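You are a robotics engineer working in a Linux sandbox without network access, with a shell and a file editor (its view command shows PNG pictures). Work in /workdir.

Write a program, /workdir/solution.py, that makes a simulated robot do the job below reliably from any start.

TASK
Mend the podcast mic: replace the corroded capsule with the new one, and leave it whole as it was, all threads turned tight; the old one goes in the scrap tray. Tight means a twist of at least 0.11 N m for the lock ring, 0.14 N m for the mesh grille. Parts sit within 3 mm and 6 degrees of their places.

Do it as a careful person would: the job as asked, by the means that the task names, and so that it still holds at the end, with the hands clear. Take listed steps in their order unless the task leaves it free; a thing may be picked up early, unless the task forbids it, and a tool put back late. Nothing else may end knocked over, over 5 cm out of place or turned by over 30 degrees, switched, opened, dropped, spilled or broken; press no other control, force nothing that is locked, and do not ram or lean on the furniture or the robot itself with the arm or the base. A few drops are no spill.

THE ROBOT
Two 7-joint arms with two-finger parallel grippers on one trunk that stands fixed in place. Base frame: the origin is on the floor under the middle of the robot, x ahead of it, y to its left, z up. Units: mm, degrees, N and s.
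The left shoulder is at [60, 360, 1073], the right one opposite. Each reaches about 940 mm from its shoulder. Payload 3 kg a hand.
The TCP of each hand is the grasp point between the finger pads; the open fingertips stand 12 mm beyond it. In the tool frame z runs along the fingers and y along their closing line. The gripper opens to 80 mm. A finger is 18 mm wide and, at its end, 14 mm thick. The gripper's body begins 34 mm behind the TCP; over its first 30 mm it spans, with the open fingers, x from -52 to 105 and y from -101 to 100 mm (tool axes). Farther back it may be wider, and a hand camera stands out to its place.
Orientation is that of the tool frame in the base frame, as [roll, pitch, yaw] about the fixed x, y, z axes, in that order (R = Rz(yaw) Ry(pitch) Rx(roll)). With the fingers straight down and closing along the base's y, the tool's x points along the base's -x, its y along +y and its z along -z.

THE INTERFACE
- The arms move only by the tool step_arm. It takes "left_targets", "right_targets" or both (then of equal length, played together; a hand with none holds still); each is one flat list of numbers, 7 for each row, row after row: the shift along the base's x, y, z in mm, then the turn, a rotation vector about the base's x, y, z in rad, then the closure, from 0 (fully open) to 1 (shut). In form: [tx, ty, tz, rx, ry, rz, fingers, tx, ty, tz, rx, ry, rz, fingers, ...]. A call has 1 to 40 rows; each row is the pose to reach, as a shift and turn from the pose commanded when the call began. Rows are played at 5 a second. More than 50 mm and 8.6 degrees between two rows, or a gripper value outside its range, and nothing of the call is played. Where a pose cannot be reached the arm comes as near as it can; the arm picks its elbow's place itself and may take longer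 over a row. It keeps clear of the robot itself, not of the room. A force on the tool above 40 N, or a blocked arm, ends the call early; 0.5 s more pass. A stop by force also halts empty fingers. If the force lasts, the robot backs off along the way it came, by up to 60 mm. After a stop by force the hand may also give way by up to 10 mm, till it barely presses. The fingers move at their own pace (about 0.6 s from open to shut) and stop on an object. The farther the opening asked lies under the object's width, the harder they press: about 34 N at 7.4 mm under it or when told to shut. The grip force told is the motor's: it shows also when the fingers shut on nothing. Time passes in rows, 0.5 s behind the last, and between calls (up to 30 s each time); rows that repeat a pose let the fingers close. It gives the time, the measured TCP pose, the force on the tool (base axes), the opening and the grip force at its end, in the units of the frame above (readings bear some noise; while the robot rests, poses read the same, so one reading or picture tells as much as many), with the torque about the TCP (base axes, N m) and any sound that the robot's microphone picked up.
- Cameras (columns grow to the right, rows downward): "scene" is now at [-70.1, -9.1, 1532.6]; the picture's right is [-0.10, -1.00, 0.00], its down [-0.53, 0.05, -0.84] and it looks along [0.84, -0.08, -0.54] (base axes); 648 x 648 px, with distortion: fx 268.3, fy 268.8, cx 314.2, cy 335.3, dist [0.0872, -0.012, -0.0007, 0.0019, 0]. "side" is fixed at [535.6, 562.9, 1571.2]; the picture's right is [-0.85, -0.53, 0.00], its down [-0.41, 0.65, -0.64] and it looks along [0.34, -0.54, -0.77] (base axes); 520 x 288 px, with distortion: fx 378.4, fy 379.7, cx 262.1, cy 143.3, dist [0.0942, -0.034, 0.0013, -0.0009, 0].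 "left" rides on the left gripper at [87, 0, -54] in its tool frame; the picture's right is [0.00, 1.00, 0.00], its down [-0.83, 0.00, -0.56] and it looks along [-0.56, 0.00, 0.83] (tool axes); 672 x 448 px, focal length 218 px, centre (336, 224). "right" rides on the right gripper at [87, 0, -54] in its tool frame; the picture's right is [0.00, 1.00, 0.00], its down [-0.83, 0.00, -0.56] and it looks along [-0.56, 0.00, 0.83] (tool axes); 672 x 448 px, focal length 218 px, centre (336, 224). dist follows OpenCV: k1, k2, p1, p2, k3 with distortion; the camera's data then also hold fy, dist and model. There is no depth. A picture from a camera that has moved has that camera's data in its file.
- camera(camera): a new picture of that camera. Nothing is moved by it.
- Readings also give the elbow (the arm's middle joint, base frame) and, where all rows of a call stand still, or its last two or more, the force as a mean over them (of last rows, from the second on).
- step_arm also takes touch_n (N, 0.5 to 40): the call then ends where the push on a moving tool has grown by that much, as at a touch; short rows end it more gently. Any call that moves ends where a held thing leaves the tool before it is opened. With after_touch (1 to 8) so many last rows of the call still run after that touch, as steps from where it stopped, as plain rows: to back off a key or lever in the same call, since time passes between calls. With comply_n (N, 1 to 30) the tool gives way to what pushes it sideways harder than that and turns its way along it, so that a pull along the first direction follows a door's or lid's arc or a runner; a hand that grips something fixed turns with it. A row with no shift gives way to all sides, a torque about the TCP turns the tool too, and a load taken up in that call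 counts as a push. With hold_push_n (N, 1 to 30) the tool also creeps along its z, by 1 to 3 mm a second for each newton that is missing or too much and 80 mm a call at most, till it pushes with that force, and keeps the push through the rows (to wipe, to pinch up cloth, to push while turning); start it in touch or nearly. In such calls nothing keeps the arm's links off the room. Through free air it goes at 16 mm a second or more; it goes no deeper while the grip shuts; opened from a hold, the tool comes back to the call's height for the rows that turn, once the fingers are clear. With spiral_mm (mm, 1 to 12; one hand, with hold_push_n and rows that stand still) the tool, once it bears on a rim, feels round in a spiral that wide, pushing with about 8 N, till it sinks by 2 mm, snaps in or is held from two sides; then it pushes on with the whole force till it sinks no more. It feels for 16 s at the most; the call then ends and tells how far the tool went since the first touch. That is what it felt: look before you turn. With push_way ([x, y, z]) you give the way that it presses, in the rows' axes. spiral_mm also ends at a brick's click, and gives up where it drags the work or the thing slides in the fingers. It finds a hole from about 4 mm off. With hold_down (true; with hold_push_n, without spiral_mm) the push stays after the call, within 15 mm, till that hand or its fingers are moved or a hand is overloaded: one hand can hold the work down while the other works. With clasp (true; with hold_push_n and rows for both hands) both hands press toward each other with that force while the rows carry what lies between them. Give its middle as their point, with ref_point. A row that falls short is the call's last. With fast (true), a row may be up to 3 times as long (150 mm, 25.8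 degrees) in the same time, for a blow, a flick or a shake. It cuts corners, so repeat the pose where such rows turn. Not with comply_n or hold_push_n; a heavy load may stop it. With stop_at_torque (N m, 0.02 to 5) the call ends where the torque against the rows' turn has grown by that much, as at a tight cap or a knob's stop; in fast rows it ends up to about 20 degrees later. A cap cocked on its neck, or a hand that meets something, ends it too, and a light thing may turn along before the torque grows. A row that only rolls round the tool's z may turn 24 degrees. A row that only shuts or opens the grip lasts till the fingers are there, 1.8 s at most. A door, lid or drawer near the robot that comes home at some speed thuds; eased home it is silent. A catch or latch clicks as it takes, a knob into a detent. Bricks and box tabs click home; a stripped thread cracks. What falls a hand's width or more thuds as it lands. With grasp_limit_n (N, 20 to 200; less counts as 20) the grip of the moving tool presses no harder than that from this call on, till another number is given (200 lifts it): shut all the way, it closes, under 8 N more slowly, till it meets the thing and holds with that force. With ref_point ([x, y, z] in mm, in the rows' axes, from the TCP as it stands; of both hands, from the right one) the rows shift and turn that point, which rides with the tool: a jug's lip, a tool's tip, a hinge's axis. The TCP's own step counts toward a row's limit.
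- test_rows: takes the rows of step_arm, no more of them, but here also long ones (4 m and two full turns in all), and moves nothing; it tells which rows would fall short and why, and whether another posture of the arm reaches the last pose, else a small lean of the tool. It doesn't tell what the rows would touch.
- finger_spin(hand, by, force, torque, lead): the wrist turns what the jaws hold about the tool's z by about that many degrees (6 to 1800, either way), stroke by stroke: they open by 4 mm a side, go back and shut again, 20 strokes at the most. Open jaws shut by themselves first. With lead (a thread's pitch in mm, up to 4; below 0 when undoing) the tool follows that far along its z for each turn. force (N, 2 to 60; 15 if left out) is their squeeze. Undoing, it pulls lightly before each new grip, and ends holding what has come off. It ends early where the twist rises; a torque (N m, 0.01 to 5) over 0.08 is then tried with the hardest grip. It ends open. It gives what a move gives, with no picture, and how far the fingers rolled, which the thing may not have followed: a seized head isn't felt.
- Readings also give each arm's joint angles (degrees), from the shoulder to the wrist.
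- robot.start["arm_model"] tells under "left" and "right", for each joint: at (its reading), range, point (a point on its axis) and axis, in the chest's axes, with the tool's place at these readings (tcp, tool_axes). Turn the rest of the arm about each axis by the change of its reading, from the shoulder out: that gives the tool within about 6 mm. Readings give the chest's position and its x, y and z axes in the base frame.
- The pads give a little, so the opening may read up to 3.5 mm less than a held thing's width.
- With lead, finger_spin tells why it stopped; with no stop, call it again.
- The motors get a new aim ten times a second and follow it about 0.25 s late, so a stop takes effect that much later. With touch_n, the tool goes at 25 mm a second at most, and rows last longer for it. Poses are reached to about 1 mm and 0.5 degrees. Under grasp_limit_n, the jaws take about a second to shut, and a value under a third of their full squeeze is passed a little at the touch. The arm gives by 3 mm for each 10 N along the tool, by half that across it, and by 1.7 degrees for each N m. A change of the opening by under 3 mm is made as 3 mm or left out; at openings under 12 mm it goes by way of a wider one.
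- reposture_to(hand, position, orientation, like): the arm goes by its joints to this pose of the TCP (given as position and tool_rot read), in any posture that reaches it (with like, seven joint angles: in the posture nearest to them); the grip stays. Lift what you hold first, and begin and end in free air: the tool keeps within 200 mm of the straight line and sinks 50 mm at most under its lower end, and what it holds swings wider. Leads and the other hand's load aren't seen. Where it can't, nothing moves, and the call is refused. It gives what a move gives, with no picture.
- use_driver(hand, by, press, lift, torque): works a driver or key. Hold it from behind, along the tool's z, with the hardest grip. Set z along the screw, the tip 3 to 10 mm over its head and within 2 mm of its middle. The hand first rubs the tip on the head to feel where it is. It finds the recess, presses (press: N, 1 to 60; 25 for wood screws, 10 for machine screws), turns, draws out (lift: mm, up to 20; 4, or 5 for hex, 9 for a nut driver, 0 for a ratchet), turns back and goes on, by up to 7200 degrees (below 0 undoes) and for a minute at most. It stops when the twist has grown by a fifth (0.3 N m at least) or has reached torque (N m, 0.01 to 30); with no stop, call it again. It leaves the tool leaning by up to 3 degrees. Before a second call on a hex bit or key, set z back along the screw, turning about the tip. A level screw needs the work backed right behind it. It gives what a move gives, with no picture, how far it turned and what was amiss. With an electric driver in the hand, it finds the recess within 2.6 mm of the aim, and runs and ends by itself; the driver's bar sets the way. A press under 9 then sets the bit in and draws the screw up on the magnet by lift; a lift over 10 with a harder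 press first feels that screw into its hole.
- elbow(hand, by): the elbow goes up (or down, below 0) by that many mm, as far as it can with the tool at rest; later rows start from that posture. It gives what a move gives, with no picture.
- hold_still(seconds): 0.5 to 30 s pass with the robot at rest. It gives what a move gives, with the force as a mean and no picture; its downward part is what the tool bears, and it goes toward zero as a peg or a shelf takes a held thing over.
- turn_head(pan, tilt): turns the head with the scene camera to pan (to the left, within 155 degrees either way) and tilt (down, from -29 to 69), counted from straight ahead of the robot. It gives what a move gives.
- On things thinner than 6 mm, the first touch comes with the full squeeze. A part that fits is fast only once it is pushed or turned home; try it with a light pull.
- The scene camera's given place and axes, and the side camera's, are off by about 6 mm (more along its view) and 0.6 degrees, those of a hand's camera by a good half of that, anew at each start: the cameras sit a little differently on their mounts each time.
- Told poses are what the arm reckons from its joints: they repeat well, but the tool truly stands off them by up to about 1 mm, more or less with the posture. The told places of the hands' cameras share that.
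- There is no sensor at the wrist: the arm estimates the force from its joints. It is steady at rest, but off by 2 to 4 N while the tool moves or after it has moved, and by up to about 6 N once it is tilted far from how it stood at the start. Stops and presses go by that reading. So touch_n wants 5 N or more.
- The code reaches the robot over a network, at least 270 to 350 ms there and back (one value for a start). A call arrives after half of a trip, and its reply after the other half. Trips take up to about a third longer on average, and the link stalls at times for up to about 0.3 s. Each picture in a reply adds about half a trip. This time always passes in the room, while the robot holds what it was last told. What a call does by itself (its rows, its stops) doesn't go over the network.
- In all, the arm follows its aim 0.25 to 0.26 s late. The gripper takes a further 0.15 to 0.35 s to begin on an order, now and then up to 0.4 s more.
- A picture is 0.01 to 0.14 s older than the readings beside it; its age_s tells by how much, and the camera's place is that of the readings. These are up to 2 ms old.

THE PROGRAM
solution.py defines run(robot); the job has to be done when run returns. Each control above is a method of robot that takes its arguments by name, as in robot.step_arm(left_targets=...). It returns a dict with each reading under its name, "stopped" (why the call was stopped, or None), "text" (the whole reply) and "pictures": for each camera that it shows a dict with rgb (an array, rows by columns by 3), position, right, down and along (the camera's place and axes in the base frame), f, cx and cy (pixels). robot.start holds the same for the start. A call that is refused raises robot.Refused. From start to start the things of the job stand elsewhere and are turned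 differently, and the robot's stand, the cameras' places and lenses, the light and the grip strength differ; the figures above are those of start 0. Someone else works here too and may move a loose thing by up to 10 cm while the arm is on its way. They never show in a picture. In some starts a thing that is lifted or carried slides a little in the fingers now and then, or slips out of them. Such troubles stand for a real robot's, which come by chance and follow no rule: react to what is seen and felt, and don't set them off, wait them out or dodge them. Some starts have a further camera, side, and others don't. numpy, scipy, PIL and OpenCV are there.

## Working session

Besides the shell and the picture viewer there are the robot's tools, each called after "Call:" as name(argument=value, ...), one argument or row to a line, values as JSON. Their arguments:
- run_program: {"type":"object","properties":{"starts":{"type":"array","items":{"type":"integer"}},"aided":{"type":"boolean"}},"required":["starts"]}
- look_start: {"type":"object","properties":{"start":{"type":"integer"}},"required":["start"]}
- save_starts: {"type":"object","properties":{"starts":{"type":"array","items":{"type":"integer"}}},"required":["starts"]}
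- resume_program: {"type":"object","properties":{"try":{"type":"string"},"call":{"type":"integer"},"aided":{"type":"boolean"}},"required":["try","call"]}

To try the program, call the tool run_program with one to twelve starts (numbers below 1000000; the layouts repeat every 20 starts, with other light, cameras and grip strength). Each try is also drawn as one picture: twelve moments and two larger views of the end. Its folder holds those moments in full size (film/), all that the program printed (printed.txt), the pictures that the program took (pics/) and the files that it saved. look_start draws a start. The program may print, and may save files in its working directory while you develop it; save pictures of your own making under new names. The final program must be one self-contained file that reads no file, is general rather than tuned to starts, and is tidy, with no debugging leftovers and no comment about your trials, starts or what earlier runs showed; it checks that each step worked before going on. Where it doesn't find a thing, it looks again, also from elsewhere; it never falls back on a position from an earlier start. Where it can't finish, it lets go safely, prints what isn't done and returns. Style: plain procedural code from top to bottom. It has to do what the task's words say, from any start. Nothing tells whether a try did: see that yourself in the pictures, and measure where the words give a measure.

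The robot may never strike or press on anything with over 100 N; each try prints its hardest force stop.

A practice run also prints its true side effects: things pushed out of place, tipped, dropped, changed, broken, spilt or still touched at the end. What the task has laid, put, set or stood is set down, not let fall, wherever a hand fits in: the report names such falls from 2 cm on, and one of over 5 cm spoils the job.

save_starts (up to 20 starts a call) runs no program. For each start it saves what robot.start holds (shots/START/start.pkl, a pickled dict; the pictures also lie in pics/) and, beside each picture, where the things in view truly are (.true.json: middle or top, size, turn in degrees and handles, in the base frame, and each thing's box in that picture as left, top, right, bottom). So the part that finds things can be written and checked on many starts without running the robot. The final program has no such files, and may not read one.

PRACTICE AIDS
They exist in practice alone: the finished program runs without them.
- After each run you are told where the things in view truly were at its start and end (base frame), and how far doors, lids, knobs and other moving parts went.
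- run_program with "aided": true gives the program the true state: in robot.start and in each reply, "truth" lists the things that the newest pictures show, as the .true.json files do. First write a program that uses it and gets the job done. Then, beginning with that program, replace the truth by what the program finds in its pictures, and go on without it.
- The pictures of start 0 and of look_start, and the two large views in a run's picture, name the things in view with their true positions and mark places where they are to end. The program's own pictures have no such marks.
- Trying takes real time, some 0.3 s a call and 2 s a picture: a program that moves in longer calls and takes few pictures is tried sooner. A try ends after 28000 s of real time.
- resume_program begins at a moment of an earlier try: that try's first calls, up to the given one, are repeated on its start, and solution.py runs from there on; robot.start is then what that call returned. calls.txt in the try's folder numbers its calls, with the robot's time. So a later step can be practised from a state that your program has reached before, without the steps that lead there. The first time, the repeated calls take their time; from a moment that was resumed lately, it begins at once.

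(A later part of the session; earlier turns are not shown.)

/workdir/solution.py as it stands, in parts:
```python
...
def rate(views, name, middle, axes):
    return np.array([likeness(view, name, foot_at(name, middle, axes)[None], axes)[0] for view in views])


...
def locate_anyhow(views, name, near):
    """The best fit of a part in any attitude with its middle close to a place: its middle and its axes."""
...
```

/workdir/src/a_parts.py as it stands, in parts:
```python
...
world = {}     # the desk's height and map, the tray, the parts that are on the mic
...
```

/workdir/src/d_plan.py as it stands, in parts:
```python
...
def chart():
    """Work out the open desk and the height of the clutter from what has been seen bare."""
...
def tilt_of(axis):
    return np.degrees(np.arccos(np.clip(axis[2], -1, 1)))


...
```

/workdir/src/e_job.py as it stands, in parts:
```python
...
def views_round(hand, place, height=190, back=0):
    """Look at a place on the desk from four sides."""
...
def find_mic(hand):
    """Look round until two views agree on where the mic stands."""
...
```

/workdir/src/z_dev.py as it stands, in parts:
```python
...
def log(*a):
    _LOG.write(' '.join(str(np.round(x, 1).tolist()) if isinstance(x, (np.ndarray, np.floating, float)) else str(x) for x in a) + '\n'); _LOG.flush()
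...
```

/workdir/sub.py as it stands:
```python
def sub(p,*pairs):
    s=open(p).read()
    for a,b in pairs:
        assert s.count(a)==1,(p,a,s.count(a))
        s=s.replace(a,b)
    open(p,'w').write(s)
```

```bash
cd /workdir && cat src/d_plan.py
```

```text
# ---------------------------------------------------------------- planning

def cell_of(points):
    """Cell indices of places, in the order that sample takes."""
    return (np.asarray(points)[..., 1::-1] - CELLS[0, 0, ::-1]) / CELL


def cells_within(xy, radius):
    return np.linalg.norm(CELLS - xy[:2], axis=2) <= radius


def tray_cells():
    return cv2.fillConvexPoly(np.zeros(CELLS.shape[:2], np.uint8), np.rint(cell_of(world["tray"])).astype(np.int32), 1) > 0


def desk_top(bare):
    """The wide area round the mic that these cells enclose."""
    labels, _ = ndimage.label(ndimage.binary_opening(ndimage.binary_fill_holes(bare), np.ones((13, 13))))
    return labels == sample(labels, cell_of(things["mic"]))


def chart():
    """Work out the open desk and the height of the clutter from what has been seen bare."""
    world["stood"] |= ndimage.binary_dilation(tray_cells(), iterations=4)
    for name, foot in things.items():
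        world["stood"] |= cells_within(foot, PARTS[name]["radius"] + 20)
    # One picture can take grey furniture beside the desk for more desk, so its ends go by most pictures.
    width = desk_top(world["stood"] | (world["bare"] > world["shown"] / 2)).any(axis=0)
    bare = (world["stood"] | (world["bare"] > 0)) & width
    filled = ndimage.binary_fill_holes(bare)
    world["top"] = top = desk_top(bare)
    world["open"] = top & bare
    # Whatever hides the desk behind it, or stands beside it, may rise as steeply as a leaflet on a stand.
    row = np.arange(len(bare))[:, None]
    behind = (row - np.maximum.accumulate(np.where(filled, row, -1), axis=0)) * np.maximum.accumulate(top, axis=0)
    beside = ndimage.distance_transform_edt(~width) * (row > np.argmax(top.any(axis=1)))
    tall = np.where(behind + beside > 0, np.minimum(15 + 1.4 * CELL * (behind + beside), 280), 0)
    world["clutter"] = np.where(bare, 0, np.where(filled, 20, tall))


def mic_shape():
    """The cylinders of the mic with the parts that are on it now."""
    parts = [PARTS[name] for name in world["stack"]]
    return MIC_BODY + [(part["radius"], part["seat"], part["seat"] + part["height"]) for part in parts]


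def mic_height():
    return max(top for _, _, top in mic_shape())


def obstacles(*ignore, margin=2):
    """The height above which the hand is clear, for each cell, with a margin of so many cells."""
    heights = world["clutter"].copy()
    if "tray" not in ignore:
        heights[tray_cells()] = TRAY_HEIGHT
    for name, foot in things.items():
        shape = mic_shape() if name == "mic" else [(PARTS[name]["radius"], 0, PARTS[name]["height"])]
        for radius, _, top in shape[:int(name == "mic")] if name in ignore else shape:
            heights = np.maximum(heights, top * cells_within(foot, radius + 2))
    return world["desk"] + ndimage.maximum_filter(np.where(heights > 0, heights + 2.5 * margin, 0), 2 * margin + 1)


def finger_points(opening):
    """Points on the underside of the fingers, in tool axes."""
    return np.array([(x, side * (opening / 2 + y), z) for x in (-9, 9) for side in (-1, 1)
                     for y, z in ((0, 12), (14, 12), (22, -8), (36, -26))], float)


def hand_points(opening):
    """Points on the underside of the fingers, the gripper, its camera and the wrist, in tool axes."""
    body = [(x, y, z) for y in range(-102, 103, 17) for x, z in ((22, -34), (0, -34), (-22, -34), (-52, -52))]
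    camera = [(x, y, -42) for x in range(30, 106, 15) for y in (-14, 14)]
    wrist = [radius * heading(angle) + [0, y, z] for angle in range(0, 360, 15)
             for radius, y, z in ((50, 0, -105), (90, 0, -110), (60, -88, -190), (60, 88, -190))]
    return np.vstack([finger_points(opening), body, camera, wrist])


def load_points(name, foot, axes, pose):
    """Points on the rims of a part, in the axes of a tool that grips it at this pose."""
    return tool(*pose[3:]).inv().apply(foot + rim_points(name, axes) - pose[:3])


def hang(points, pitch):
    """How far points that ride with the tool reach below the TCP."""
    return -tool(0, pitch).apply(points)[:, 2].min()


def lowest(pose, heights, points):
    """The lowest height of the TCP at which points that ride with the tool are clear at this pose."""
    points = tool(*pose[3:]).apply(points)
    return np.max(sample(heights, cell_of(points + pose[:3])) - points[:, 2])


def grip_height(name, pitch):
    """The TCP's height on an upright part, such that tilted fingers reach no lower than straight ones."""
    return PARTS[name]["grip"] + hang(finger_points(0), pitch) - hang(finger_points(0), 0)


def grip_opening(name):
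    return min(PARTS[name]["gap"] + 26, 80)


def travel(hand, pos, yaw, pitch=0.0):
    """Go to a pose, or as near above it as is clear, keeping over everything on the way."""
    arm = arms[hand]
    heights, points = obstacles(), hand_points(reading[hand + "_finger_gap"])
    if arm["held"]:
        points = np.vstack([points, arm["load"]])
    else:
        # Someone may have moved the mic, and a lost part may stand anywhere, even on top of it.
        lost = max([PARTS[name]["height"] for name in world["lost"]], default=0)
        heights = np.maximum(heights, world["desk"] + mic_height() + lost * cells_within(things["mic"], 45))
    here, goal = pose_of(hand), np.array([*pos, yaw, pitch])
    way = goal - here
    path = np.linspace(here, goal, int(max(np.linalg.norm(way[:2]) / 15, np.hypot(*way[3:]) / 7.4)) + 2)
    clear = ndimage.maximum_filter1d([lowest(pose, heights, points) + CLEARANCE for pose in path], 5)
    # An empty hand goes up first and from there on only down. A load stays low for as long as it can.
    if arm["held"]:
        path[:-1, 2] = min(here[2], goal[2])
    height = np.maximum(path[:, 2], clear)
    path[:, 2] = np.minimum(np.maximum.accumulate(height[::-1])[::-1], np.maximum.accumulate(height) if arm["held"] else np.inf)
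    if path[0, 2] > here[2] + 1:
        move(hand, path[0, :3], step=6 if arm["held"] else 40)
    if not follow(hand, path[1:]):
        raise Trouble(f"the {hand} arm was stopped on its way")


def park(hand):
    """Get an arm out of the way."""
    arm = arms[hand]
    rest = arm["shoulder"] + [390, np.sign(arm["shoulder"][1]) * 80, -45]
    if np.linalg.norm(arm["pos"] - rest) > 10:
        travel(hand, np.maximum(arm["pos"], [0, -np.inf, world["desk"] + 160]), arm["yaw"], arm["pitch"])
        travel(hand, rest, 0.0)


def other(hand):
    return HANDS[1 - HANDS.index(hand)]


def reaches(hand, pose):
    low, high = arms[hand]["roll"]
    return low + 20 < pose[3] - bearing(hand, pose) < high - 20 and slack(hand, pose[:3], tool(*pose[3:])) > 12


def yaws_at(hand, pos, pitch):
    """The yaws that the arm reaches at a place, those with the wrist toward the shoulder first."""
    turns = sorted(range(-195, 196, 15), key=lambda turn: abs(abs(turn) - 180 * (pitch < 0)))
    return [yaw for yaw in bearing(hand, pos) + np.array(turns) if reaches(hand, np.array([*pos, yaw, pitch]))]


def yaw_for(hand, name, foot, pitch, *ignore, margins=(2, 1, 0)):
    """A yaw at which the hand reaches an upright part at this place and is clear of the rest, or None."""
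    pos = foot + grip_height(name, pitch) * UP
    yaws, points = yaws_at(hand, pos, pitch), hand_points(grip_opening(name))
    for margin in margins if yaws else ():
        heights = obstacles(name, *ignore, margin=margin)
        for yaw in yaws:
            if lowest(np.array([*pos, yaw, pitch]), heights, points) < pos[2]:
                return yaw
    return None


def best_grip(hand, name, *places):
    """The hand and the tilt for holding a part upright at all (foot, ignored thing) places, or None."""
    grips = sorted(product(HANDS, TILTS), key=lambda grip: abs(grip[1]) + 15 * (grip[0] != hand))
    for margin, (h, pitch) in product((2, 1, 0), grips):
        if all(yaw_for(h, name, foot, pitch, ignore, margins=[margin]) is not None for foot, ignore in places):
            return h, pitch
    return None


def spots(name, near):
    """Free places on the desk for a part, those that are roomy and close to near first."""
    room = ndimage.distance_transform_edt(world["open"] & ~tray_cells()) * CELL
    crowding = np.maximum(95 - room, 0)
    for neighbour, foot in things.items():
        if neighbour != name:
            apart = np.linalg.norm(CELLS - foot[:2], axis=2)
            room = np.minimum(room, apart - PARTS[neighbour]["radius"] - 15)
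            crowding += np.maximum((140 if {name, neighbour} & {"mic", "grille"} else 90) - apart, 0)
    cost = np.linalg.norm(CELLS - near[:2], axis=2) + 3 * crowding
    cost[room < PARTS[name]["radius"] + 20] = np.inf
    cost[::2] = cost[:, ::2] = np.inf
    for index in np.argsort(cost, axis=None)[:np.isfinite(cost).sum()]:
        yield np.array([*CELLS.reshape(-1, 2)[index], world["desk"]])


def free_spot(name, near, *grips):
    """The best free place where each (hand, pitch) can hold the part upright."""
    for foot in spots(name, near):
        if (all(slack(hand, foot, tool(bearing(hand, foot), abs(pitch))) > 25 for hand, pitch in grips)
                and all(yaw_for(hand, name, foot, pitch, margins=[2]) is not None for hand, pitch in grips)):
            return foot
    raise Trouble(f"there is no free place for the {PARTS[name]['label']}")


def azimuth(vector):
    return np.degrees(np.arctan2(vector[1], vector[0]))


def tilt_of(axis):
    return np.degrees(np.arccos(np.clip(axis[2], -1, 1)))


def fallen_grips(name, middle, axis):
    """Ways to grip a part that lies anyhow, across it or end to end: cost, hand, pose, width."""
    part = PARTS[name]
    across = middle + part["hold"] * axis * (1 if tilt_of(axis) < 135 else -1)
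    ways = [(turn, across, part["gap"]) for turn in range(-360, 361, 15 if abs(axis[2]) > 0.98 else 180)]
    if abs(axis[2]) < 0.3:
        ways += [(turn, middle + (part["radius"] - 6) * UP, part["height"]) for turn in range(-270, 271, 180)]
    for margin in (1, 0):
        heights = obstacles(margin=margin)
        for hand, (turn, pos, width), pitch in product(HANDS, ways, TILTS):
            pose = np.array([*pos, azimuth(axis) + turn, pitch])
            if reaches(hand, pose):
                pose[2] = max(pos[2], lowest(pose, heights, hand_points(width + 16)) + 1.5)
                if pose[2] - hang(finger_points(0), pitch) < pos[2] - 4:
                    cost = 30 * (1 - margin) + 20 * (not arms[hand]["calibrated"]) + pose[2] - pos[2]
                    yield cost + 0.1 * abs(pitch) - slack(hand, pose[:3], tool(*pose[3:])) / 100, hand, pose, width


def endings(axis, load, tilt):
    """Pitches of the hand at which a held part can be set down with about this tilt: cost, pitch."""
    for pitch in range(-60, 28, 3):
        miss = abs(tilt_of(tool(0, pitch).apply(axis)) - tilt)
        if miss < 14:
            touch = max(hang(load, pitch), hang(finger_points(0), pitch))
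            if touch < hang(load, pitch) + 8 and hang(hand_points(0), pitch) <= touch:
                yield miss + 0.1 * abs(pitch), pitch


def landings(hand, name, near, axis, load, pitch):
    """Poses at which to set a held part down. If it is to lie, each comes with the grip that will turn it on."""
    heights, points = obstacles(), hand_points(80)
    height = max(hang(load, pitch), hang(points, pitch)) + 1
    feet = list(islice(spots(name, within_reach(hand, near, DOWN, 120)), 0, 400, 3))
    for turn in arms[hand]["sense"] * np.array([-105, -90, 90, -120, 75, -75, -60, 60, -135, -30, 30, 0]):
        for foot in feet:
            outward = bearing(hand, foot)
            poses = [np.array([*foot + height * UP, outward + turn, pitch])]
            lies = tool(*poses[0][3:]).apply(axis)
            if abs(lies[2]) < 0.5:
                aside = (azimuth(-lies) - outward + 180) % 360 - 180
                if not -125 < aside * arms[hand]["sense"] < 35:
                    break
                poses.append(np.array([*foot + 20 * UP, outward + aside, max(TILTS)]))
            if all(reaches(hand, pose) and lowest(pose, heights, points) < pose[2] for pose in poses):
                yield poses
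                break


def plan_turn(name, middle, axes):
    """The move that gets a part nearest to upright: hand, pose and width of the grip, load, pose of the landing."""
    grips = [(cost, hand, pose, width, load_points(name, foot_at(name, middle, axes), axes, pose),
              tool(*pose[3:]).inv().apply(axes[:, 2])) for cost, hand, pose, width in fallen_grips(name, middle, axes[:, 2])]
    above = np.array([0, 0, 60, 0, 0])
    for tilt in (0, 90, 180):
        plans = [(cost + more, hand, pose, width, load, axis, pitch) for cost, hand, pose, width, load, axis in grips
                 for more, pitch in sorted(endings(axis, load, tilt))[:1]]
        tried = []
        for _, hand, pose, width, load, axis, pitch in sorted(plans, key=lambda plan: plan[0]):
            if len(tried) > 24 or tried.count((hand, pose[3])) > 1:
                continue
            tried.append((hand, pose[3]))
            park(other(hand))
            if playable(hand, [pose + above, pose]):
                for goal, *after in landings(hand, name, middle, axis, load, pitch):
                    if playable(hand, [pose + above, pose, goal + above, goal, *after]):
                        return hand, pose, width, load, goal
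    raise Trouble(f"the {PARTS[name]['label']} lies where it cannot be taken up")
```

```bash
cd /workdir && cat src/e_job.py
```

```text
# ---------------------------------------------------------------- finding the things

def survey():
    """Find the mic and the tray from above the desk's front, and map the desk."""
    middle = (arms["left"]["pos"][1] + arms["right"]["pos"][1]) / 2
    size = CELLS.shape[:2]
    world.update(shown=np.zeros(size), bare=np.zeros(size), stood=np.zeros(size, bool))
    views = []
    for ahead, aside in ((600, 0), (540, 130), (540, -130), (650, 0)):
        # The hand that leads the way goes first, so that the two keep apart.
        for hand in HANDS[::1 if aside >= 0 else -1]:
            move(hand, [ahead, middle + aside + 180 * np.sign(arms[hand]["shoulder"][1]), 980], 0, 15)
        views += [look(hand) for hand in HANDS]
        if "mic" not in things:
            best = 0.7
            for height in range(668, 813, 12):
                feet = grid(np.array([750, middle, height]), 450, 4)
                score = sum(likeness(view, "mic", feet) for view in views[-2:])
                if score.max() > best:
                    best, things["mic"], world["desk"] = score.max(), feet[np.argmax(score)], height
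        if "mic" in things:
            for view in views:
                if "bare" not in view:
                    map_bare_desk(view)
            trays = [tray for tray in map(locate_tray, views) if tray is not None]
            if trays:
                world["tray"] = max(trays, key=lambda tray: cv2.contourArea(tray.astype(np.float32)))
                return chart()
    raise Trouble("the mic and the scrap tray were not both found")


def views_round(hand, place, height=190, back=0):
    """Look at a place on the desk from four sides."""
    turns = bearing(hand, place) + np.array([85, 0, -85, -170]) * arms[hand]["sense"]
    for yaw in turns[::1 if abs(turns[0] - arms[hand]["yaw"]) < abs(turns[-1] - arms[hand]["yaw"]) else -1]:
        travel(hand, within_reach(hand, place - back * heading(yaw) + height * UP, DOWN, 20), yaw)
        view = look(hand)
        map_bare_desk(view)
        yield view


def vantages(hand, place):
    """Places well inside the desk's edges to look round from, the nearest to this one first."""
    way = bearing(hand, place)
    inside = CELLS[ndimage.binary_erosion(world["top"], iterations=10)]
    for ahead, aside in ((0, 0), (-120, 0), (-40, 170), (-40, -170)):
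        wish = place + ahead * heading(way) + aside * heading(way + 90)
        yield np.array([*inside[np.argmin(np.linalg.norm(inside - wish[:2], axis=1))], world["desk"]])


def find_mic(hand):
    """Look round until two views agree on where the mic stands."""
    seen = []
    for vantage in vantages(hand, things["mic"]):
        for view in views_round(hand, vantage):
            foot = locate(view, "mic", things["mic"], 150)
            if foot is not None and any(np.linalg.norm(foot - earlier) < 4 for earlier in seen):
                things["mic"] = foot
                return chart()
            seen += [] if foot is None else [foot]
    raise Trouble("the mic was not found")


def search(hand, name, near):
    """Look round for a part in any attitude, then at close range; returns its middle and its axes."""
    part = PARTS[name]
    best, best_score = None, 0.3
    for vantage in vantages(hand, near):
        views = list(views_round(hand, vantage))
        if not any(locate(view, "mic", things["mic"], 4) is not None for view in views):
            find_mic(hand)
        chart()
        places = list(islice(suspects(views, name, vantage), 3))
        if np.linalg.norm(near - things["mic"]) < 70:
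            heights = np.arange(part["seat"] + part["height"] / 2, mic_height() + part["height"] / 2 + 12, 18)
            places += [things["mic"] + height * UP for height in heights]
        fits = sorted((locate_anyhow(views, name, place) for place in places), key=lambda fit: -rate(views, name, *fit).sum())
        for fit in fits: log('   wide', fit[0], tilt_of(fit[1][:, 2]), rate(views, name, *fit) * 100)
        for middle in [middle for middle, _ in fits if middle[2] > world["desk"] + 2][:2]:
            close = list(views_round(hand, middle, 95, 50))
            fit = locate_anyhow(close, name, middle)
            score = np.sort(rate(close, name, *fit))[-2]
            log('FOUND', name, fit[0], tilt_of(fit[1][:, 2]), azimuth(fit[1][:, 2]), score * 100, 'true', _TRUE.get(name, {}).get('centre'), _TRUE.get(name, {}).get('tilt'))
            if score > best_score:
                best, best_score = fit, score
            if best_score > 0.36:
                return best
    if best is None:
        raise Trouble(f"the {part['label']} was not found")
    return best


def in_place(hand, name, view=None):
    """Update where a thing stands; returns whether it was about where it was thought to be."""
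    foot = locate(view or look(hand), name, things[name], 12)
    if foot is not None:
        things[name] = foot
    elif name == "mic":
        find_mic(hand)
    else:
        lose(name, hand, things[name])
        raise Trouble(f"the {PARTS[name]['label']} is not standing where it was")
    return foot is not None


def feel_desk(hand):
    """Take the desk's height by touching it with the fingertips."""
    for _ in range(3):
        spot = free_spot("ring", things["mic"], (hand, 0))
        travel(hand, spot + 140 * UP, bearing(hand, spot))
        foot = locate(look(hand), "mic", things["mic"], 130)
        if foot is None or np.linalg.norm(foot - things["mic"]) < 25:
            break
        things["mic"] = foot
    travel(hand, spot + 140 * UP, yaw_for(hand, "ring", spot, 0))
    jaws(hand, 20)
    lower(hand, arms[hand]["pos"][2] - spot[2] - 40, speed=25, force=8)
    if not lower(hand, 60, speed=12):
        raise Trouble("the desk was not felt where it was seen")
    world["desk"] = measured(hand)[0][2] - 13.2
    for foot in things.values():
        foot[2] = world["desk"]
    rise(hand, 40)
    jaws(hand, 80)


def calibrate(hand, name):
    """Work out how the hand's camera sits on its mount from several views of one thing; returns the views."""
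    for _ in range(3):
        sightings = []
        for turn, height in ((0, 190), (-165, 150), (80, 160), (-60, 135)):
            pos = within_reach(hand, things[name] + height * UP, DOWN, 15)
            travel(hand, pos, bearing(hand, pos) + turn * arms[hand]["sense"])
            view = look(hand)
            foot = locate(view, name, things[name], 25 if sightings else 125)
            if foot is not None:
                things[name] = foot
                foot = foot + refine([view], name, lambda x: (foot + x, UPRIGHT, None), [3, 3, 3])
                sightings.append((view, edges(view, name, foot, UPRIGHT, 2)))
        if len(sightings) >= 3:
            x = solve(sightings, lambda x: (things[name] + [*x[:2], 0], UPRIGHT, x[2:]),
                      [30, 30, 3, 3, 3, 0.3, 0.3, 0.3])
            things[name], arms[hand]["lens"] = things[name] + [*x[:2], 0], x[2:]
            views = [view for view, _ in sightings]
            checks = [locate(view, name, things[name], 4) for view in views]
            if all(foot is not None and np.linalg.norm(foot - things[name]) < 1.2 for foot in checks):
                arms[hand]["calibrated"] = True
                for view in views:
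                    map_bare_desk(view)
                chart()
                return views
            arms[hand]["lens"] = np.zeros(6)
    raise Trouble(f"the {hand} camera's views of the {PARTS[name]['label']} do not agree")


# ---------------------------------------------------------------- handling the parts

def foot_of(name):
    return things["mic"] + PARTS[name]["seat"] * UP if name in world["stack"] else things[name]


def reachable(way, name):
    if way is None:
        raise Trouble(f"the {PARTS[name]['label']} is out of the hands' reach")
    return way


def grip(hand, name, width=None):
    """Shut the fingers; returns whether they hold something of the part's width."""
    jaws(hand, 0, GRIP)
    gap = reading[hand + "_finger_gap"]
    if abs(gap - (width or PARTS[name]["gap"])) < 6:
        arms[hand].update(held=name, width=gap)
    return bool(arms[hand]["held"])


def grasp(hand, name, pitch=0):
    """Take hold of an upright part on the desk or on the mic."""
    part, base = PARTS[name], "mic" if name in world["stack"] else name
    park(other(hand))
    if not arms[hand]["calibrated"]:
        calibrate(hand, base)
    for _ in range(4):
        yaw = reachable(yaw_for(hand, name, foot_of(name), pitch, base), name)
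        travel(hand, foot_of(name) + (part["height"] + 35) * UP, yaw, pitch)
        jaws(hand, grip_opening(name))
        if not in_place(hand, base):
            continue
        if base != "mic":
            move(hand, foot_of(name) + (part["height"] + 60) * UP)
            in_place(hand, base)
        goal = foot_of(name) + grip_height(name, pitch) * UP
        move(hand, goal + (part["height"] - part["grip"] + 22) * UP)
        touched = lower(hand, arms[hand]["pos"][2] - goal[2], speed=25, force=10)
        seen = None if touched else locate(look(hand), base, things[base], 6)
        if seen is not None and np.linalg.norm(seen - things[base]) < 3:
            settle(hand, goal)
            if grip(hand, name):
                arms[hand]["load"] = load_points(name, foot_of(name), UPRIGHT, pose_of(hand))
                things.pop(name, None)
                return
            jaws(hand, grip_opening(name))
    lose(name, hand, foot_of(name))
    raise Trouble(f"the {part['label']} could not be gripped")


def let_go(hand):
    jaws(hand, min(reading[hand + "_finger_gap"] + 14, 80))
    rise(hand, 50, step=15)


def carry(hand, foot, *ignore):
    """Bring the held part over a place."""
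    name, pitch = arms[hand]["held"], round(arms[hand]["pitch"])
    yaw = reachable(yaw_for(hand, name, foot, pitch, *ignore), name)
    travel(hand, foot + grip_height(name, pitch) * UP, yaw, pitch)


def set_down(hand, ground):
    """Lower the held part until something bears it, and let it go."""
    arm = arms[hand]
    goal, before = ground + hang(arm["load"], arm["pitch"]), np.inf
    while lower(hand, arm["pos"][2] - goal + 10, speed=10):
        # A touch well above the ground counts only once it is felt there again.
        height = measured(hand)[0][2]
        if height < goal + 3 or height > before - 1.5:
            return let_go(hand)
        before = height
    raise Trouble(f"nothing bore the {PARTS[arm['held']]['label']} where it was to stand")


def put_aside(hand, near, *grips):
    name = arms[hand]["held"]
    foot = free_spot(name, near, (hand, round(arms[hand]["pitch"])), *grips)
    carry(hand, foot)
    set_down(hand, foot[2])
    things[name] = foot
    in_place(hand, name)


def turn_up(name, middle, axes):
    """Take a part that lies anyhow and set it down nearer to upright; returns the place."""
    hand, pose, width, load, goal = plan_turn(name, middle, axes)
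    log('PLAN', hand, pose, width, goal)
    travel(hand, pose[:3] + 45 * UP, *pose[3:])
    jaws(hand, width + 16)
    lower(hand, arms[hand]["pos"][2] - pose[2], speed=15, force=7)
    if measured(hand)[0][2] > pose[2] + 4 or not grip(hand, name, width):
        let_go(hand)
        raise Trouble(f"the {PARTS[name]['label']} could not be gripped as it lies")
    arms[hand]["load"] = load
    travel(hand, goal[:3], *goal[3:])
    set_down(hand, world["desk"])
    travel(hand, within_reach(hand, goal[:3] + 150 * UP, DOWN, 20), goal[3])
    reading.update(robot.elbow(hand=hand, by=300))
    return goal[:3]


def recover(name):
    """Look for a part, and note where it stands or else turn it toward upright."""
    hand, near = world["lost"][name]
    park(other(hand))
    jaws(hand, 80)
    middle, axes = search(hand, name, near)
    foot = foot_at(name, middle, axes)
    upright = tilt_of(axes[:, 2]) < 15
    if upright and np.linalg.norm(foot - things["mic"] - (PARTS[name]["seat"] + 1) * UP) < 5:
        world["stack"].append(name)
        world["loose"] = name
    elif name == "old" and sample(tray_cells(), cell_of(middle)) and middle[2] < world["desk"] + TRAY_HEIGHT:
        world["scrapped"] = True
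    elif upright and abs(foot[2] - world["desk"]) < 5:
        things[name] = np.array([*foot[:2], world["desk"]])
    else:
        return lose(name, hand, turn_up(name, middle, axes))
    del world["lost"][name]
    chart()


# ---------------------------------------------------------------- the steps of the job

def lift_off(hand):
    """Ease the held part up, slowly enough that the mic stays down; returns whether it came off."""
    start, aim = measured(hand)[0][2], arms[hand]["pos"]
    for _ in range(8):
        rise(hand, 1, step=0.3)
        if measured(hand)[0][2] > start + 1.5:
            break
    move(hand, aim + 8 * UP, step=1)
    lift = 2 + refine([look(hand)], "mic", lambda x: (things["mic"] + 2 * UP + x, UPRIGHT, None), [3, 3, 5])[2]
    log('lift', lift)
    if lift > 2.5:
        move(hand, aim, step=2)
        return False
    world["stack"].remove(arms[hand]["held"])
    return True


def unscrew(hand, name):
    """Turn a part to the end of its thread and no farther, as the mic would then turn along, and lift it off."""
    grasp(hand, name)
    if screwed[name] >= THREAD_TURN:
        # Pressed on the desk, the mic stays put while the thread is loosened.
        rise(hand, -8, step=2)
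        move(hand, arms[hand]["pos"], arms[hand]["yaw"] + 30)
        rise(hand, 8, step=2)
        screwed[name] = THREAD_TURN - 10
    for _ in range(12):
        if screwed[name] < 10 and (arms[hand]["held"] or grip(hand, name)) and lift_off(hand):
            return
        spin(hand, name, -np.clip(screwed[name], 60, 720))
    raise Trouble(f"the {PARTS[name]['label']} does not come off its thread")


def pull_off(hand, name, pitch=0):
    grasp(hand, name, pitch)
    if not lift_off(hand):
        raise Trouble(f"the {PARTS[name]['label']} is stuck")


def seat(hand):
    """Carry the held part over the mic and lower it into its place, or onto the start of its thread."""
    name = arms[hand]["held"]
    part = PARTS[name]
    goal = world["desk"] + part["seat"] + part["grip"] + (name in TIGHT) * THREAD_TURN / 360 * THREAD_PITCH
    travel(hand, np.array([*things["mic"][:2], goal]), bearing(hand, things["mic"]))
    if not in_place(hand, "mic"):
        raise Trouble("the mic has been moved")
    settle(hand, np.array([*things["mic"][:2], arms[hand]["pos"][2]]))
    before = np.inf
    while True:
        lower(hand, arms[hand]["pos"][2] - goal + 6, force=5)
        above = measured(hand)[0][2] - goal
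        log('seat', name, above)
        if above < 2.5:
            world["stack"].append(name)
            world["loose"], screwed[name] = name, 0
            return
        if above > before - 2:
            rise(hand, 8, step=0.5)
            raise Trouble(f"the {part['label']} does not go onto the mic")
        before = above
        play(hand, [(0 * UP, 0 * UP, 0)] * 2, hold_push_n=6, spiral_mm=3)
        take_measured_pose(hand)
        rise(hand, 1)


def press_home(hand, name):
    rise(hand, -8, step=1)
    rise(hand, 8, step=2)


def screw_tight(hand, name):
    """Run the held part down its thread, then turn it until the wrist feels the full twist."""
    rise(hand, -1.5, step=2)
    for _ in range(4):
        if screwed[name] > THREAD_TURN - 60:
            break
        spin(hand, name, THREAD_TURN - 40 - screwed[name], torque=TIGHT[name])
        if "twist" in str(reading["stopped"]):
            break
    if screwed[name] < THREAD_TURN - 180:
        spin(hand, name, -screwed[name] - 10)
        raise Trouble(f"the {PARTS[name]['label']} binds on its thread")
    let_go(hand)
    grasp(hand, name)
    for _ in range(8):
        # Pressed on the desk, the mic does not turn along.
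        rise(hand, -6, step=2)
        last = spin(hand, name, 80, torque=TIGHT[name])
        if "torque asked" in str(reading["stopped"]) and last < 6:
            return
        if not grip(hand, name):
            break
    raise Trouble(f"the {PARTS[name]['label']} does not come tight")


def make_fast(hand, name):
    if not arms[hand]["held"]:
        grasp(hand, name)
    (screw_tight if name in TIGHT else press_home)(hand, name)
    let_go(hand)
    view = look(hand)
    if in_place(hand, "mic", view) and locate(view, name, foot_of(name), 3) is None:
        lose(name, hand, things["mic"])
        raise Trouble(f"the {PARTS[name]['label']} is not seen in its place")
    world["loose"] = None


def shift_mic(hand, goal):
    """Carry the whole mic a short way, just over the desk."""
    places = [(foot + PARTS["grille"]["seat"] * UP, "mic") for foot in (things["mic"], goal)]
    hand, pitch = reachable(best_grip(hand, "grille", *places), "mic")
    grasp(hand, "grille", pitch)
    rise(hand, 8, step=2)
    move(hand, arms[hand]["pos"] + goal - things["mic"], step=5)
    rise(hand, -8, step=1.5)
    let_go(hand)
    things["mic"] = goal
    in_place(hand, "mic")


def tray_middle():
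    return np.array([*world["tray"].mean(axis=0), world["desk"] + TRAY_FLOOR])


def over_tray(hand):
    """Whether the picture shows the tray's red all round the place below the held part."""
    view = look(hand)
    at = pixels(view, np.array([tray_middle() + 28 * heading(angle) for angle in range(0, 360, 15)]))
    clear = sample(view["clear"], at)
    log('red', sample(view["is"]["red"], at)[clear].mean())
    return sample(view["is"]["red"], at)[clear].sum() > 0.7 * clear.sum()


def find_tray(hand):
    for vantage in vantages(hand, tray_middle()):
        for tray in map(locate_tray, views_round(hand, vantage)):
            if tray is not None:
                world["tray"] = tray
                return chart()
    raise Trouble("the scrap tray was not found")


def scrap(hand):
    """Take the corroded capsule to the tray, or to a place from which the other hand can."""
    on_mic = "old" in world["stack"]
    start, goal = (foot_of("old"), "mic" if on_mic else None), (tray_middle(), "tray")
    direct = best_grip(hand, "old", start, goal)
    hand, pitch = direct or reachable(best_grip(hand, "old", start), "old")
    (pull_off if on_mic else grasp)(hand, "old", pitch)
    if not direct:
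        return put_aside(hand, (start[0] + goal[0]) / 2, reachable(best_grip(hand, "old", goal), "old"))
    carry(hand, *goal)
    if not over_tray(hand):
        put_aside(hand, start[0])
        return find_tray(hand)
    set_down(hand, goal[0][2])
    if locate(look(hand), "old", goal[0], 15) is None:
        return lose("old", hand, goal[0])
    world["scrapped"] = True


def fit(hand, name):
    """Put a part on the mic, or first bring it to where the working hand can take it upright."""
    start = things[name]
    if yaw_for(hand, name, start, 0) is None:
        fetcher, pitch = reachable(best_grip(hand, name, (start, None)), name)
        grasp(fetcher, name, pitch)
        put_aside(fetcher, (things["mic"] + start) / 2, (hand, 0))
    else:
        grasp(hand, name)
        seat(hand)
        make_fast(hand, name)


def empty_hand(hand):
    """Put down whatever a step that went wrong has left in a hand."""
    name = arms[hand]["held"]
    if name in world["stack"]:
        lower(hand, 12)
        let_go(hand)
    elif name:
        put_aside(hand, arms[hand]["pos"])
        lose(name, hand, things[name])


def working_hand():
    return max(HANDS, key=lambda hand: slack(hand, things["mic"], DOWN))


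def get_ready():
    survey()
    hand = working_hand()
    park(other(hand))
    feel_desk(hand)
    calibrate(hand, "mic")
    lose("new", hand, things["mic"])
    world["ready"] = True


def advance():
    """Do the step that comes next, as things stand now; returns whether there was one."""
    if not world["ready"]:
        get_ready()
    for hand in HANDS:
        empty_hand(hand)
    stack, hand = world["stack"], working_hand()
    handy = within_reach(hand, things["mic"] + 60 * UP, DOWN, 25) - 60 * UP
    if world["lost"]:
        recover(next(iter(world["lost"])))
    elif stack == BROKEN and np.linalg.norm(handy - things["mic"]) > 8:
        world.setdefault("home", things["mic"])
        shift_mic(hand, handy)
    elif "old" in stack[:-1]:
        (unscrew if stack[-1] in TIGHT else pull_off)(hand, stack[-1])
        put_aside(hand, things["mic"])
    elif not world["scrapped"]:
        scrap(hand)
    elif world["loose"] in stack:
        make_fast(hand, stack[-1])
    elif stack != MENDED:
        fit(hand, MENDED[len(stack)])
    elif np.linalg.norm(world.get("home", things["mic"]) - things["mic"]) > 8:
        shift_mic(hand, world["home"])
    else:
        return False
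    return True


def stand_down(hand):
    """Leave nothing in a hand, and get it clear."""
    with suppress(Trouble, robot.Refused):
        empty_hand(hand)
    with suppress(Trouble, robot.Refused):
        if arms[hand]["held"]:
            set_down(hand, world["desk"])
        park(hand)


def undone():
    """What is left of the job."""
    fitted = set() if "old" in world["stack"] else set(world["stack"]) - {world["loose"]}
    left = [] if world["scrapped"] else ["the corroded capsule is not in the scrap tray"]
    return left + [f"the {PARTS[name]['label']} is not fitted" for name in MENDED if name not in fitted]


def run(the_robot):
    global robot
    robot = the_robot
    set_up_arms()
    world.update(ready=False, stack=list(BROKEN), loose=None, lost={}, scrapped=False)
    screwed.update(ring=THREAD_TURN, grille=THREAD_TURN)
    setbacks = []
    for _ in range(MOST_STEPS):
        try:
            if not advance():
                break
        except (Trouble, robot.Refused) as trouble:
            log("TROUBLE", trouble)
            print("Setback:", trouble)
            setbacks.append(str(trouble))
            if setbacks.count(str(trouble)) >= MOST_TRIES:
                break
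    for hand in HANDS if "top" in world else ():
        stand_down(hand)
    print("Not done: " + "; ".join(undone()) if undone() else "The mic is mended.")
```

```bash
cd /workdir && cat sub.py dev.sh drop.sh final.sh && cat src/y_drop.py src/z_dev.py && cat t19.py && cat chk.py
```

```text
def sub(p,*pairs):
    s=open(p).read()
    for a,b in pairs:
        assert s.count(a)==1,(p,a,s.count(a))
        s=s.replace(a,b)
    open(p,'w').write(s)
cd /workdir; ./mk.sh src/a_head.py src/a_parts.py src/b_move.py src/c_see.py src/d_plan.py src/e_job.py src/z_dev.py
cd /workdir; ./mk.sh src/a_head.py src/a_parts.py src/b_move.py src/c_see.py src/d_plan.py src/e_job.py src/y_drop.py src/z_dev.py
#!/bin/bash
cd /workdir; cat src/a_head.py src/a_parts.py src/b_move.py src/c_see.py src/d_plan.py src/e_job.py | grep -vE '^\s*(for fit in fits: )?log\(' > solution.py; python3 -m py_compile solution.py

# ---- practice only: let go of carried parts at random moments
_rng = None
_drops = dict(grille=1, liner=1, ring=1, old=1, new=1)
_play = play
def play(hand, rows, **options):
    global _rng
    import inspect
    _rng = _rng or np.random.default_rng(int(robot.start['left_position'][0] * 10) + int(robot.start['pictures']['left']['rgb'].sum() % 9973))
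    name = arms[hand]['held']
    st = [f.function for f in inspect.stack(0)[1:6]]
    if name and name not in world['stack'] and 'travel' in st and 'turn_up' not in st and _drops[name] and len(rows) > 2 and _rng.random() < (0.25 if 'move' in st else 0.6):
        _drops[name] -= 1
        k = int(_rng.integers(1, len(rows)))
        log('DROP', name, k, len(rows), st[2:5], arms[hand]['pos'] + rows[k][0])
        w = min(arms[hand]['width'] + 8, 80)
        rows = rows[:k] + [(s, t, w) for s, t, _ in rows[k:k + 3]]
        rows += [rows[-1]] * 2 + [(rows[-1][0] + 30 * UP, rows[-1][1], w)] + [(rows[-1][0] + 60 * UP, rows[-1][1], 0)] * 5
    return _play(hand, rows, **options)

# ---- development wrapper (not part of the final program)
import pickle as _pickle, json as _json
_LOG = open('log.txt', 'w')
_SHOTS = []
_KNOWN = ('time_s', 'left_', 'right_', 'chest', 'head', 'left joints', 'right joints', 'stops so')
def log(*a):
    _LOG.write(' '.join(str(np.round(x, 1).tolist()) if isinstance(x, (np.ndarray, np.floating, float)) else str(x) for x in a) + '\n'); _LOG.flush()
_SHORT = {'podcast mic': 'mic', 'new capsule': 'new', 'corroded capsule': 'old', 'pop liner': 'liner', 'lock ring': 'ring', 'mesh grille': 'grille', 'scrap tray': 'tray'}
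class _Spy:
    def __init__(self, r):
        self._r = r; self.start = r.start; self.Refused = r.Refused; self.n = 0; self.seen = {}
    def __getattr__(self, name):
        def call(**kw):
            import inspect
            st = [f.function for f in inspect.stack(0)[1:10] if f.function not in ('play', 'run', '_run', 'follow', 'move', 'mend', 'advance', 'jaws', 'rise', '<module>', '_run_code', '_run_module_as_main','<genexpr>')]
            self.n += 1
            r = getattr(self._r, name)(**kw)
            ch = {}
            for t in r.get('truth', []):
                if t['name'] in _SHORT:
                    v = [int(x) for x in t['centre']] + [int(t['yaw']), int(t['tilt'])]
                    if self.seen.get(t['name']) != v:
                        self.seen[t['name']] = v; ch[_SHORT[t['name']]] = v
            if name == 'test_rows':
                log('#%d' % self.n, 'test', r['text'][:110])
            elif name == 'camera':
                h = kw['camera']
                p = r['pictures'][h]
                _SHOTS.append(dict(call=self.n, hand=h, pic={k: (cv2.imencode('.png', v)[1] if k == 'rgb' else v) for k, v in p.items()}, truth=r.get('truth'), by=st,
                                   pos=reading.get(h + '_position'), rot=reading.get(h + '_tool_rot'), gap=reading.get(h + '_finger_gap')))
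                _TRUE.update({_SHORT[t['name']]: t for t in r.get('truth', []) if t['name'] in _SHORT})
                _SHOTS[-1].update(lens=arms[h]['lens'].copy(), held=arms[h]['held'], desk=world.get('desk'), stack=list(world.get('stack', [])), things={k: v.copy() for k, v in things.items()}, lost=dict(world.get('lost', {})), tray=world.get('tray'), maps={k: world[k].astype(np.uint8) for k in ('bare', 'shown', 'stood')} if 'search' in st and 'bare' in world else None, yaw=arms[h]['yaw'], pitch=arms[h]['pitch'])
                log('#%d' % self.n, 'cam%d' % (len(_SHOTS) - 1), h[0], '<'.join(st[1:3]), ch or '')
            else:
                h = kw.get('hand') or ('left' if 'left_targets' in kw else 'right')
                extra = [l.replace('stopped in row', 'STOP').replace('the commanded pose is now the measured one', 'M')[:120] for l in r['text'].split('\n') if not l.startswith(_KNOWN)]
                opt = {k: v for k, v in kw.items() if 'targets' not in k}
                j = r[h + '_joint angles']
                log('#%d' % self.n, r['time_s'], '<'.join(st[:3]), h[0], r[h + '_position'], r[h + '_tool_rot'], 'F', r[h + '_ft_force'], 'Mz', r[h + '_moment'][2], 'gap', r[h + '_finger_gap'], 'e%d' % r[h + '_elbow'][2], 'j', int(j[2]), int(j[3]), int(j[6]), opt or '', extra or '')
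            return r
        return call
_TRUE = {}
_locate = locate
def locate(view, name, near, radius, *a, **k):
    f = _locate(view, name, near, radius, *a, **k)
    t = _TRUE.get(name)
    log('   loc', name, radius, None if f is None else f, '' if f is None else 'score %.2f' % likeness(view, name, f[None])[0], '' if f is None or not t else 'err', '' if f is None or not t else f[:2] - t['centre'][:2])
    return f
_stand_down = stand_down
def stand_down(hand):
    if arms[hand]["pos"][0] > 520: look(hand)
    _stand_down(hand)
_run = run
def run(r):
    try:
        _run(_Spy(r))
    except Exception:
        import traceback; log('CRASH', traceback.format_exc()); raise
    finally:
        _pickle.dump(_SHOTS, open('shots.pkl', 'wb'))
        _pickle.dump((world, things, arms), open('state.pkl', 'wb'))
from t12 import *
import re,glob,os
def setup2(S,c):
    s=S[c]; world.clear(); things.clear(); world.update(desk=s['desk'],stack=s['stack'],tray=s['tray']); things.update(s['things']); arms[s['hand']]['lens']=s['lens']
    return [mkview(S[i]) for i in range(c-3,c+1)]
if __name__=='__main__':
  for run,cs in (('046_start17',(115,)),('041_start3',(107,115)),('046_start11',(25,29,37,128,155)),('046_start18',(25,29,37)),('045_start17',(25,91)),('043_start10',(79,25,126))):
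    S=load(run); c=0
    for l in open(f'runs/{run}/log.txt'):
        m=re.match(r'#\d+ cam(\d+)',l)
        if m: c=int(m.group(1))
        if l.startswith('FOUND') and c in cs:
            g=re.match(r'FOUND (\w+) (\[.*?\]) (\S+)',l); V=setup2(S,c); t0=time.time()
            sc,m,ax=locate_anyhow(V,g.group(1),np.array(eval(g.group(2))))
            print(run,c,g.group(1),'was',g.group(2),g.group(3),'now %.2f'%sc,np.round(m),'%.0f'%tilt_of(ax[:,2]),np.round(np.sort(rate(V,g.group(1),m,ax)),2),l[l.index('true'):].strip(),'%.0fs'%(time.time()-t0),flush=True)
    del S
#!/usr/bin/env python3
import pickle,glob,re,sys
for d in sorted(glob.glob(f'runs/{sys.argv[1]}_*')):
    S=pickle.load(open(d+'/shots.pkl','rb')); y=None; o=[]
    for s in S:
        for t in s['truth'] or []:
            if t['name']=='podcast mic':
                if y is not None and abs((t['yaw']-y+180)%360-180)>2: o.append('#%d %s/%d:%+d'%(s['call'],s['by'][1][:7],len(s['stack']),(t['yaw']-y+180)%360-180))
                y=t['yaw']
    L=open(d+'/log.txt').read().split('\n')
    sp=[re.search(r'rolled: (-?\d+)',l).group(1)+('T' if 'torque asked' in l else 't' if 'twist' in l else 'H' if 'still held' in l else '') for l in L if 'rolled' in l]
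    heard=[l.split()[0]+':'+re.search(r"heard: ([^']*)",l).group(1) for l in L if 'heard' in l]
    seat=[l[5:].replace(' ',':') for l in L if l.startswith('seat ')]
    print(d[5:],' '.join(o),'|',' '.join(sp),'|',*heard,'|',*seat)
```

```bash
cd /workdir && cat > /tmp/ed.py <<'EOF'
from sub import sub
sub('src/c_see.py',
("    return np.sort(rate(views, name, *fit))[-3:].mean(), *fit\n", "    return rate(views, name, *fit).mean(), *fit\n"))
sub('src/e_job.py',
("""            trays = [tray for tray in map(locate_tray, views) if tray is not None]
            if trays:
                world["tray"] = max(trays, key=lambda tray: cv2.contourArea(tray.astype(np.float32)))
                return chart()
""", """            if note_tray(views):
                return chart()
"""),
("""    best, best_score = None, 0.3
""", """    best, best_score = None, 0.28
"""),
("""            find_mic(hand)
        chart()
        places =""", """            find_mic(hand)
        note_tray(views)
        chart()
        places ="""),
("""        fits = sorted((locate_anyhow(views, name, place) for place in places), key=lambda fit: -rate(views, name, *fit).sum())
        for fit in fits: log('   wide', fit[0], tilt_of(fit[1][:, 2]), rate(views, name, *fit) * 100)
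        for middle in [middle for middle, _ in fits if middle[2] > world["desk"] + 2][:2]:
            close = list(views_round(hand, middle, 95, 50))
            fit = locate_anyhow(close, name, middle)
            score = np.sort(rate(close, name, *fit))[-2]
""", """        fits = sorted((locate_anyhow(views, name, place) for place in places), key=lambda fit: -fit[0])
        for fit in fits: log('   wide', fit[1], tilt_of(fit[2][:, 2]), rate(views, name, *fit[1:]) * 100)
        for middle in [middle for score, middle, _ in fits if score > 0.1][:2]:
            score, *fit = locate_anyhow(list(views_round(hand, middle, 95, 50)), name, middle)
"""),
("            if best_score > 0.36:\n", "            if best_score > 0.34:\n"),
("""        for tray in map(locate_tray, views_round(hand, vantage)):
            if tray is not None:
                world["tray"] = tray
                return chart()
""", """        if note_tray(list(views_round(hand, vantage))):
            return chart()
"""))
EOF
python3 /tmp/ed.py; cat t12.py | head -30; cat mk.sh; grep -n "note_tray\|locate_tray" src/*.py; ./LL 046_start11 'grasp|TROUBLE|FOUND|loc new' 0 90 | cut -c1-260 | head -60
```

```text
from vt import *
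def R(tilt,az): return Rotation.from_euler('yz',[tilt,az],degrees=True).as_matrix()
def restore(run,cam,S=None):
    S=S or load(run); s=S[cam]; real_arms(int(run.split('start')[1])%20)
    world.clear(); things.clear()
    world.update(desk=s['desk'],stack=s['stack'],lost=s['lost'],tray=s['tray'],bare=np.unpackbits(s['bare'])[:CELLS[...,0].size].reshape(CELLS.shape[:2])>0)
    things.update(s['things']); chart(); arms[s['hand']].update(calibrated=True,lens=s['lens']); return S
def mark(im,p,sc=3,col=(0,255,0)):
    c=cell_of(np.array(p,float)); H,W=CELLS.shape[:2]
    cv2.circle(im,(int((W-1-c[0]+.5)*sc),int((H-1-c[1]+.5)*sc)),6,col,-1); return im
if __name__=='__main__':
    ims=[]
    for run,cam,p in (('041_start3',135,(751,170)),('041_start10',184,(757,141)),('041_start15',76,(675,235))):
        restore(run,cam); print(things); ims.append(mark(mapimg(),p)[120:440,150:750])
    sheet(ims,'pics/maps.png',2)
#!/bin/bash
cd /workdir; cat "$@" > solution.py; python3 -m py_compile solution.py
src/c_see.py:297:def locate_tray(view):
src/c_see.py:315:def note_tray(views):
src/c_see.py:317:    trays = [tray for tray in map(locate_tray, views) if tray is not None]
src/e_job.py:27:            if note_tray(views):
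src/e_job.py:72:        note_tray(views)
src/e_job.py:417:        if note_tray(list(views_round(hand, vantage))):
FOUND new [871.6,62.3,757.3] 2.7 9.6 53.3 true [873,64,757] 0
#48 133.6 travel<grasp<unscrew l [772,75.7,876.4] [180,0.2,136] F [0.7,0.7,1.7] Mz -0.2 gap 80.0 e1194 j 10 65 -18
#49 135.1 travel<grasp<unscrew l [767.4,73.2,874.8] [-179.9,0.1,158] F [0.6,0.1,0.7] Mz -0.0 gap 80.0 e1200 j 7 67 2
#50 136.4 grasp<unscrew l [767.3,73,874.8] [-179.9,0.1,157.9] F [-0.2,0.1,0.8] Mz -0.0 gap 71.9 e1200 j 7 67 2
#51 cam15 l in_place<grasp
#52 138.4 grasp<unscrew l [767.8,73,860] [-179.9,0.2,157.9] F [0.1,0.6,1.8] Mz 0.0 gap 71.9 e1193 j 6 67 2
#53 lower<grasp l[767.8,73.5,836.2] y158 F[0.3,0.2,1.3] M0.0 g71.9 
#54 cam16 l grasp<unscrew
#55 142.1 settle<grasp<unscrew l [767.8,73.5,836.4] [-179.9,0.1,157.9] F [0.2,0.3,1.2] Mz 0.0 gap 71.9 e1181 j 6 67 2
#56 grip<grasp l[767.7,73.4,836.4] y158 F[-0.3,0.6,1.1] M0.0 g47.0 
#62 grip<unscrew l[768.3,74,840.7] y179 F[0.7,0.1,0.5] M0.0 g47.0 
TROUBLE the mesh grille slipped out of the fingers
FOUND grille [680.2,-2.1,764.8] 89.6 -108.9 35.4 true [682,-2,764] 90
```

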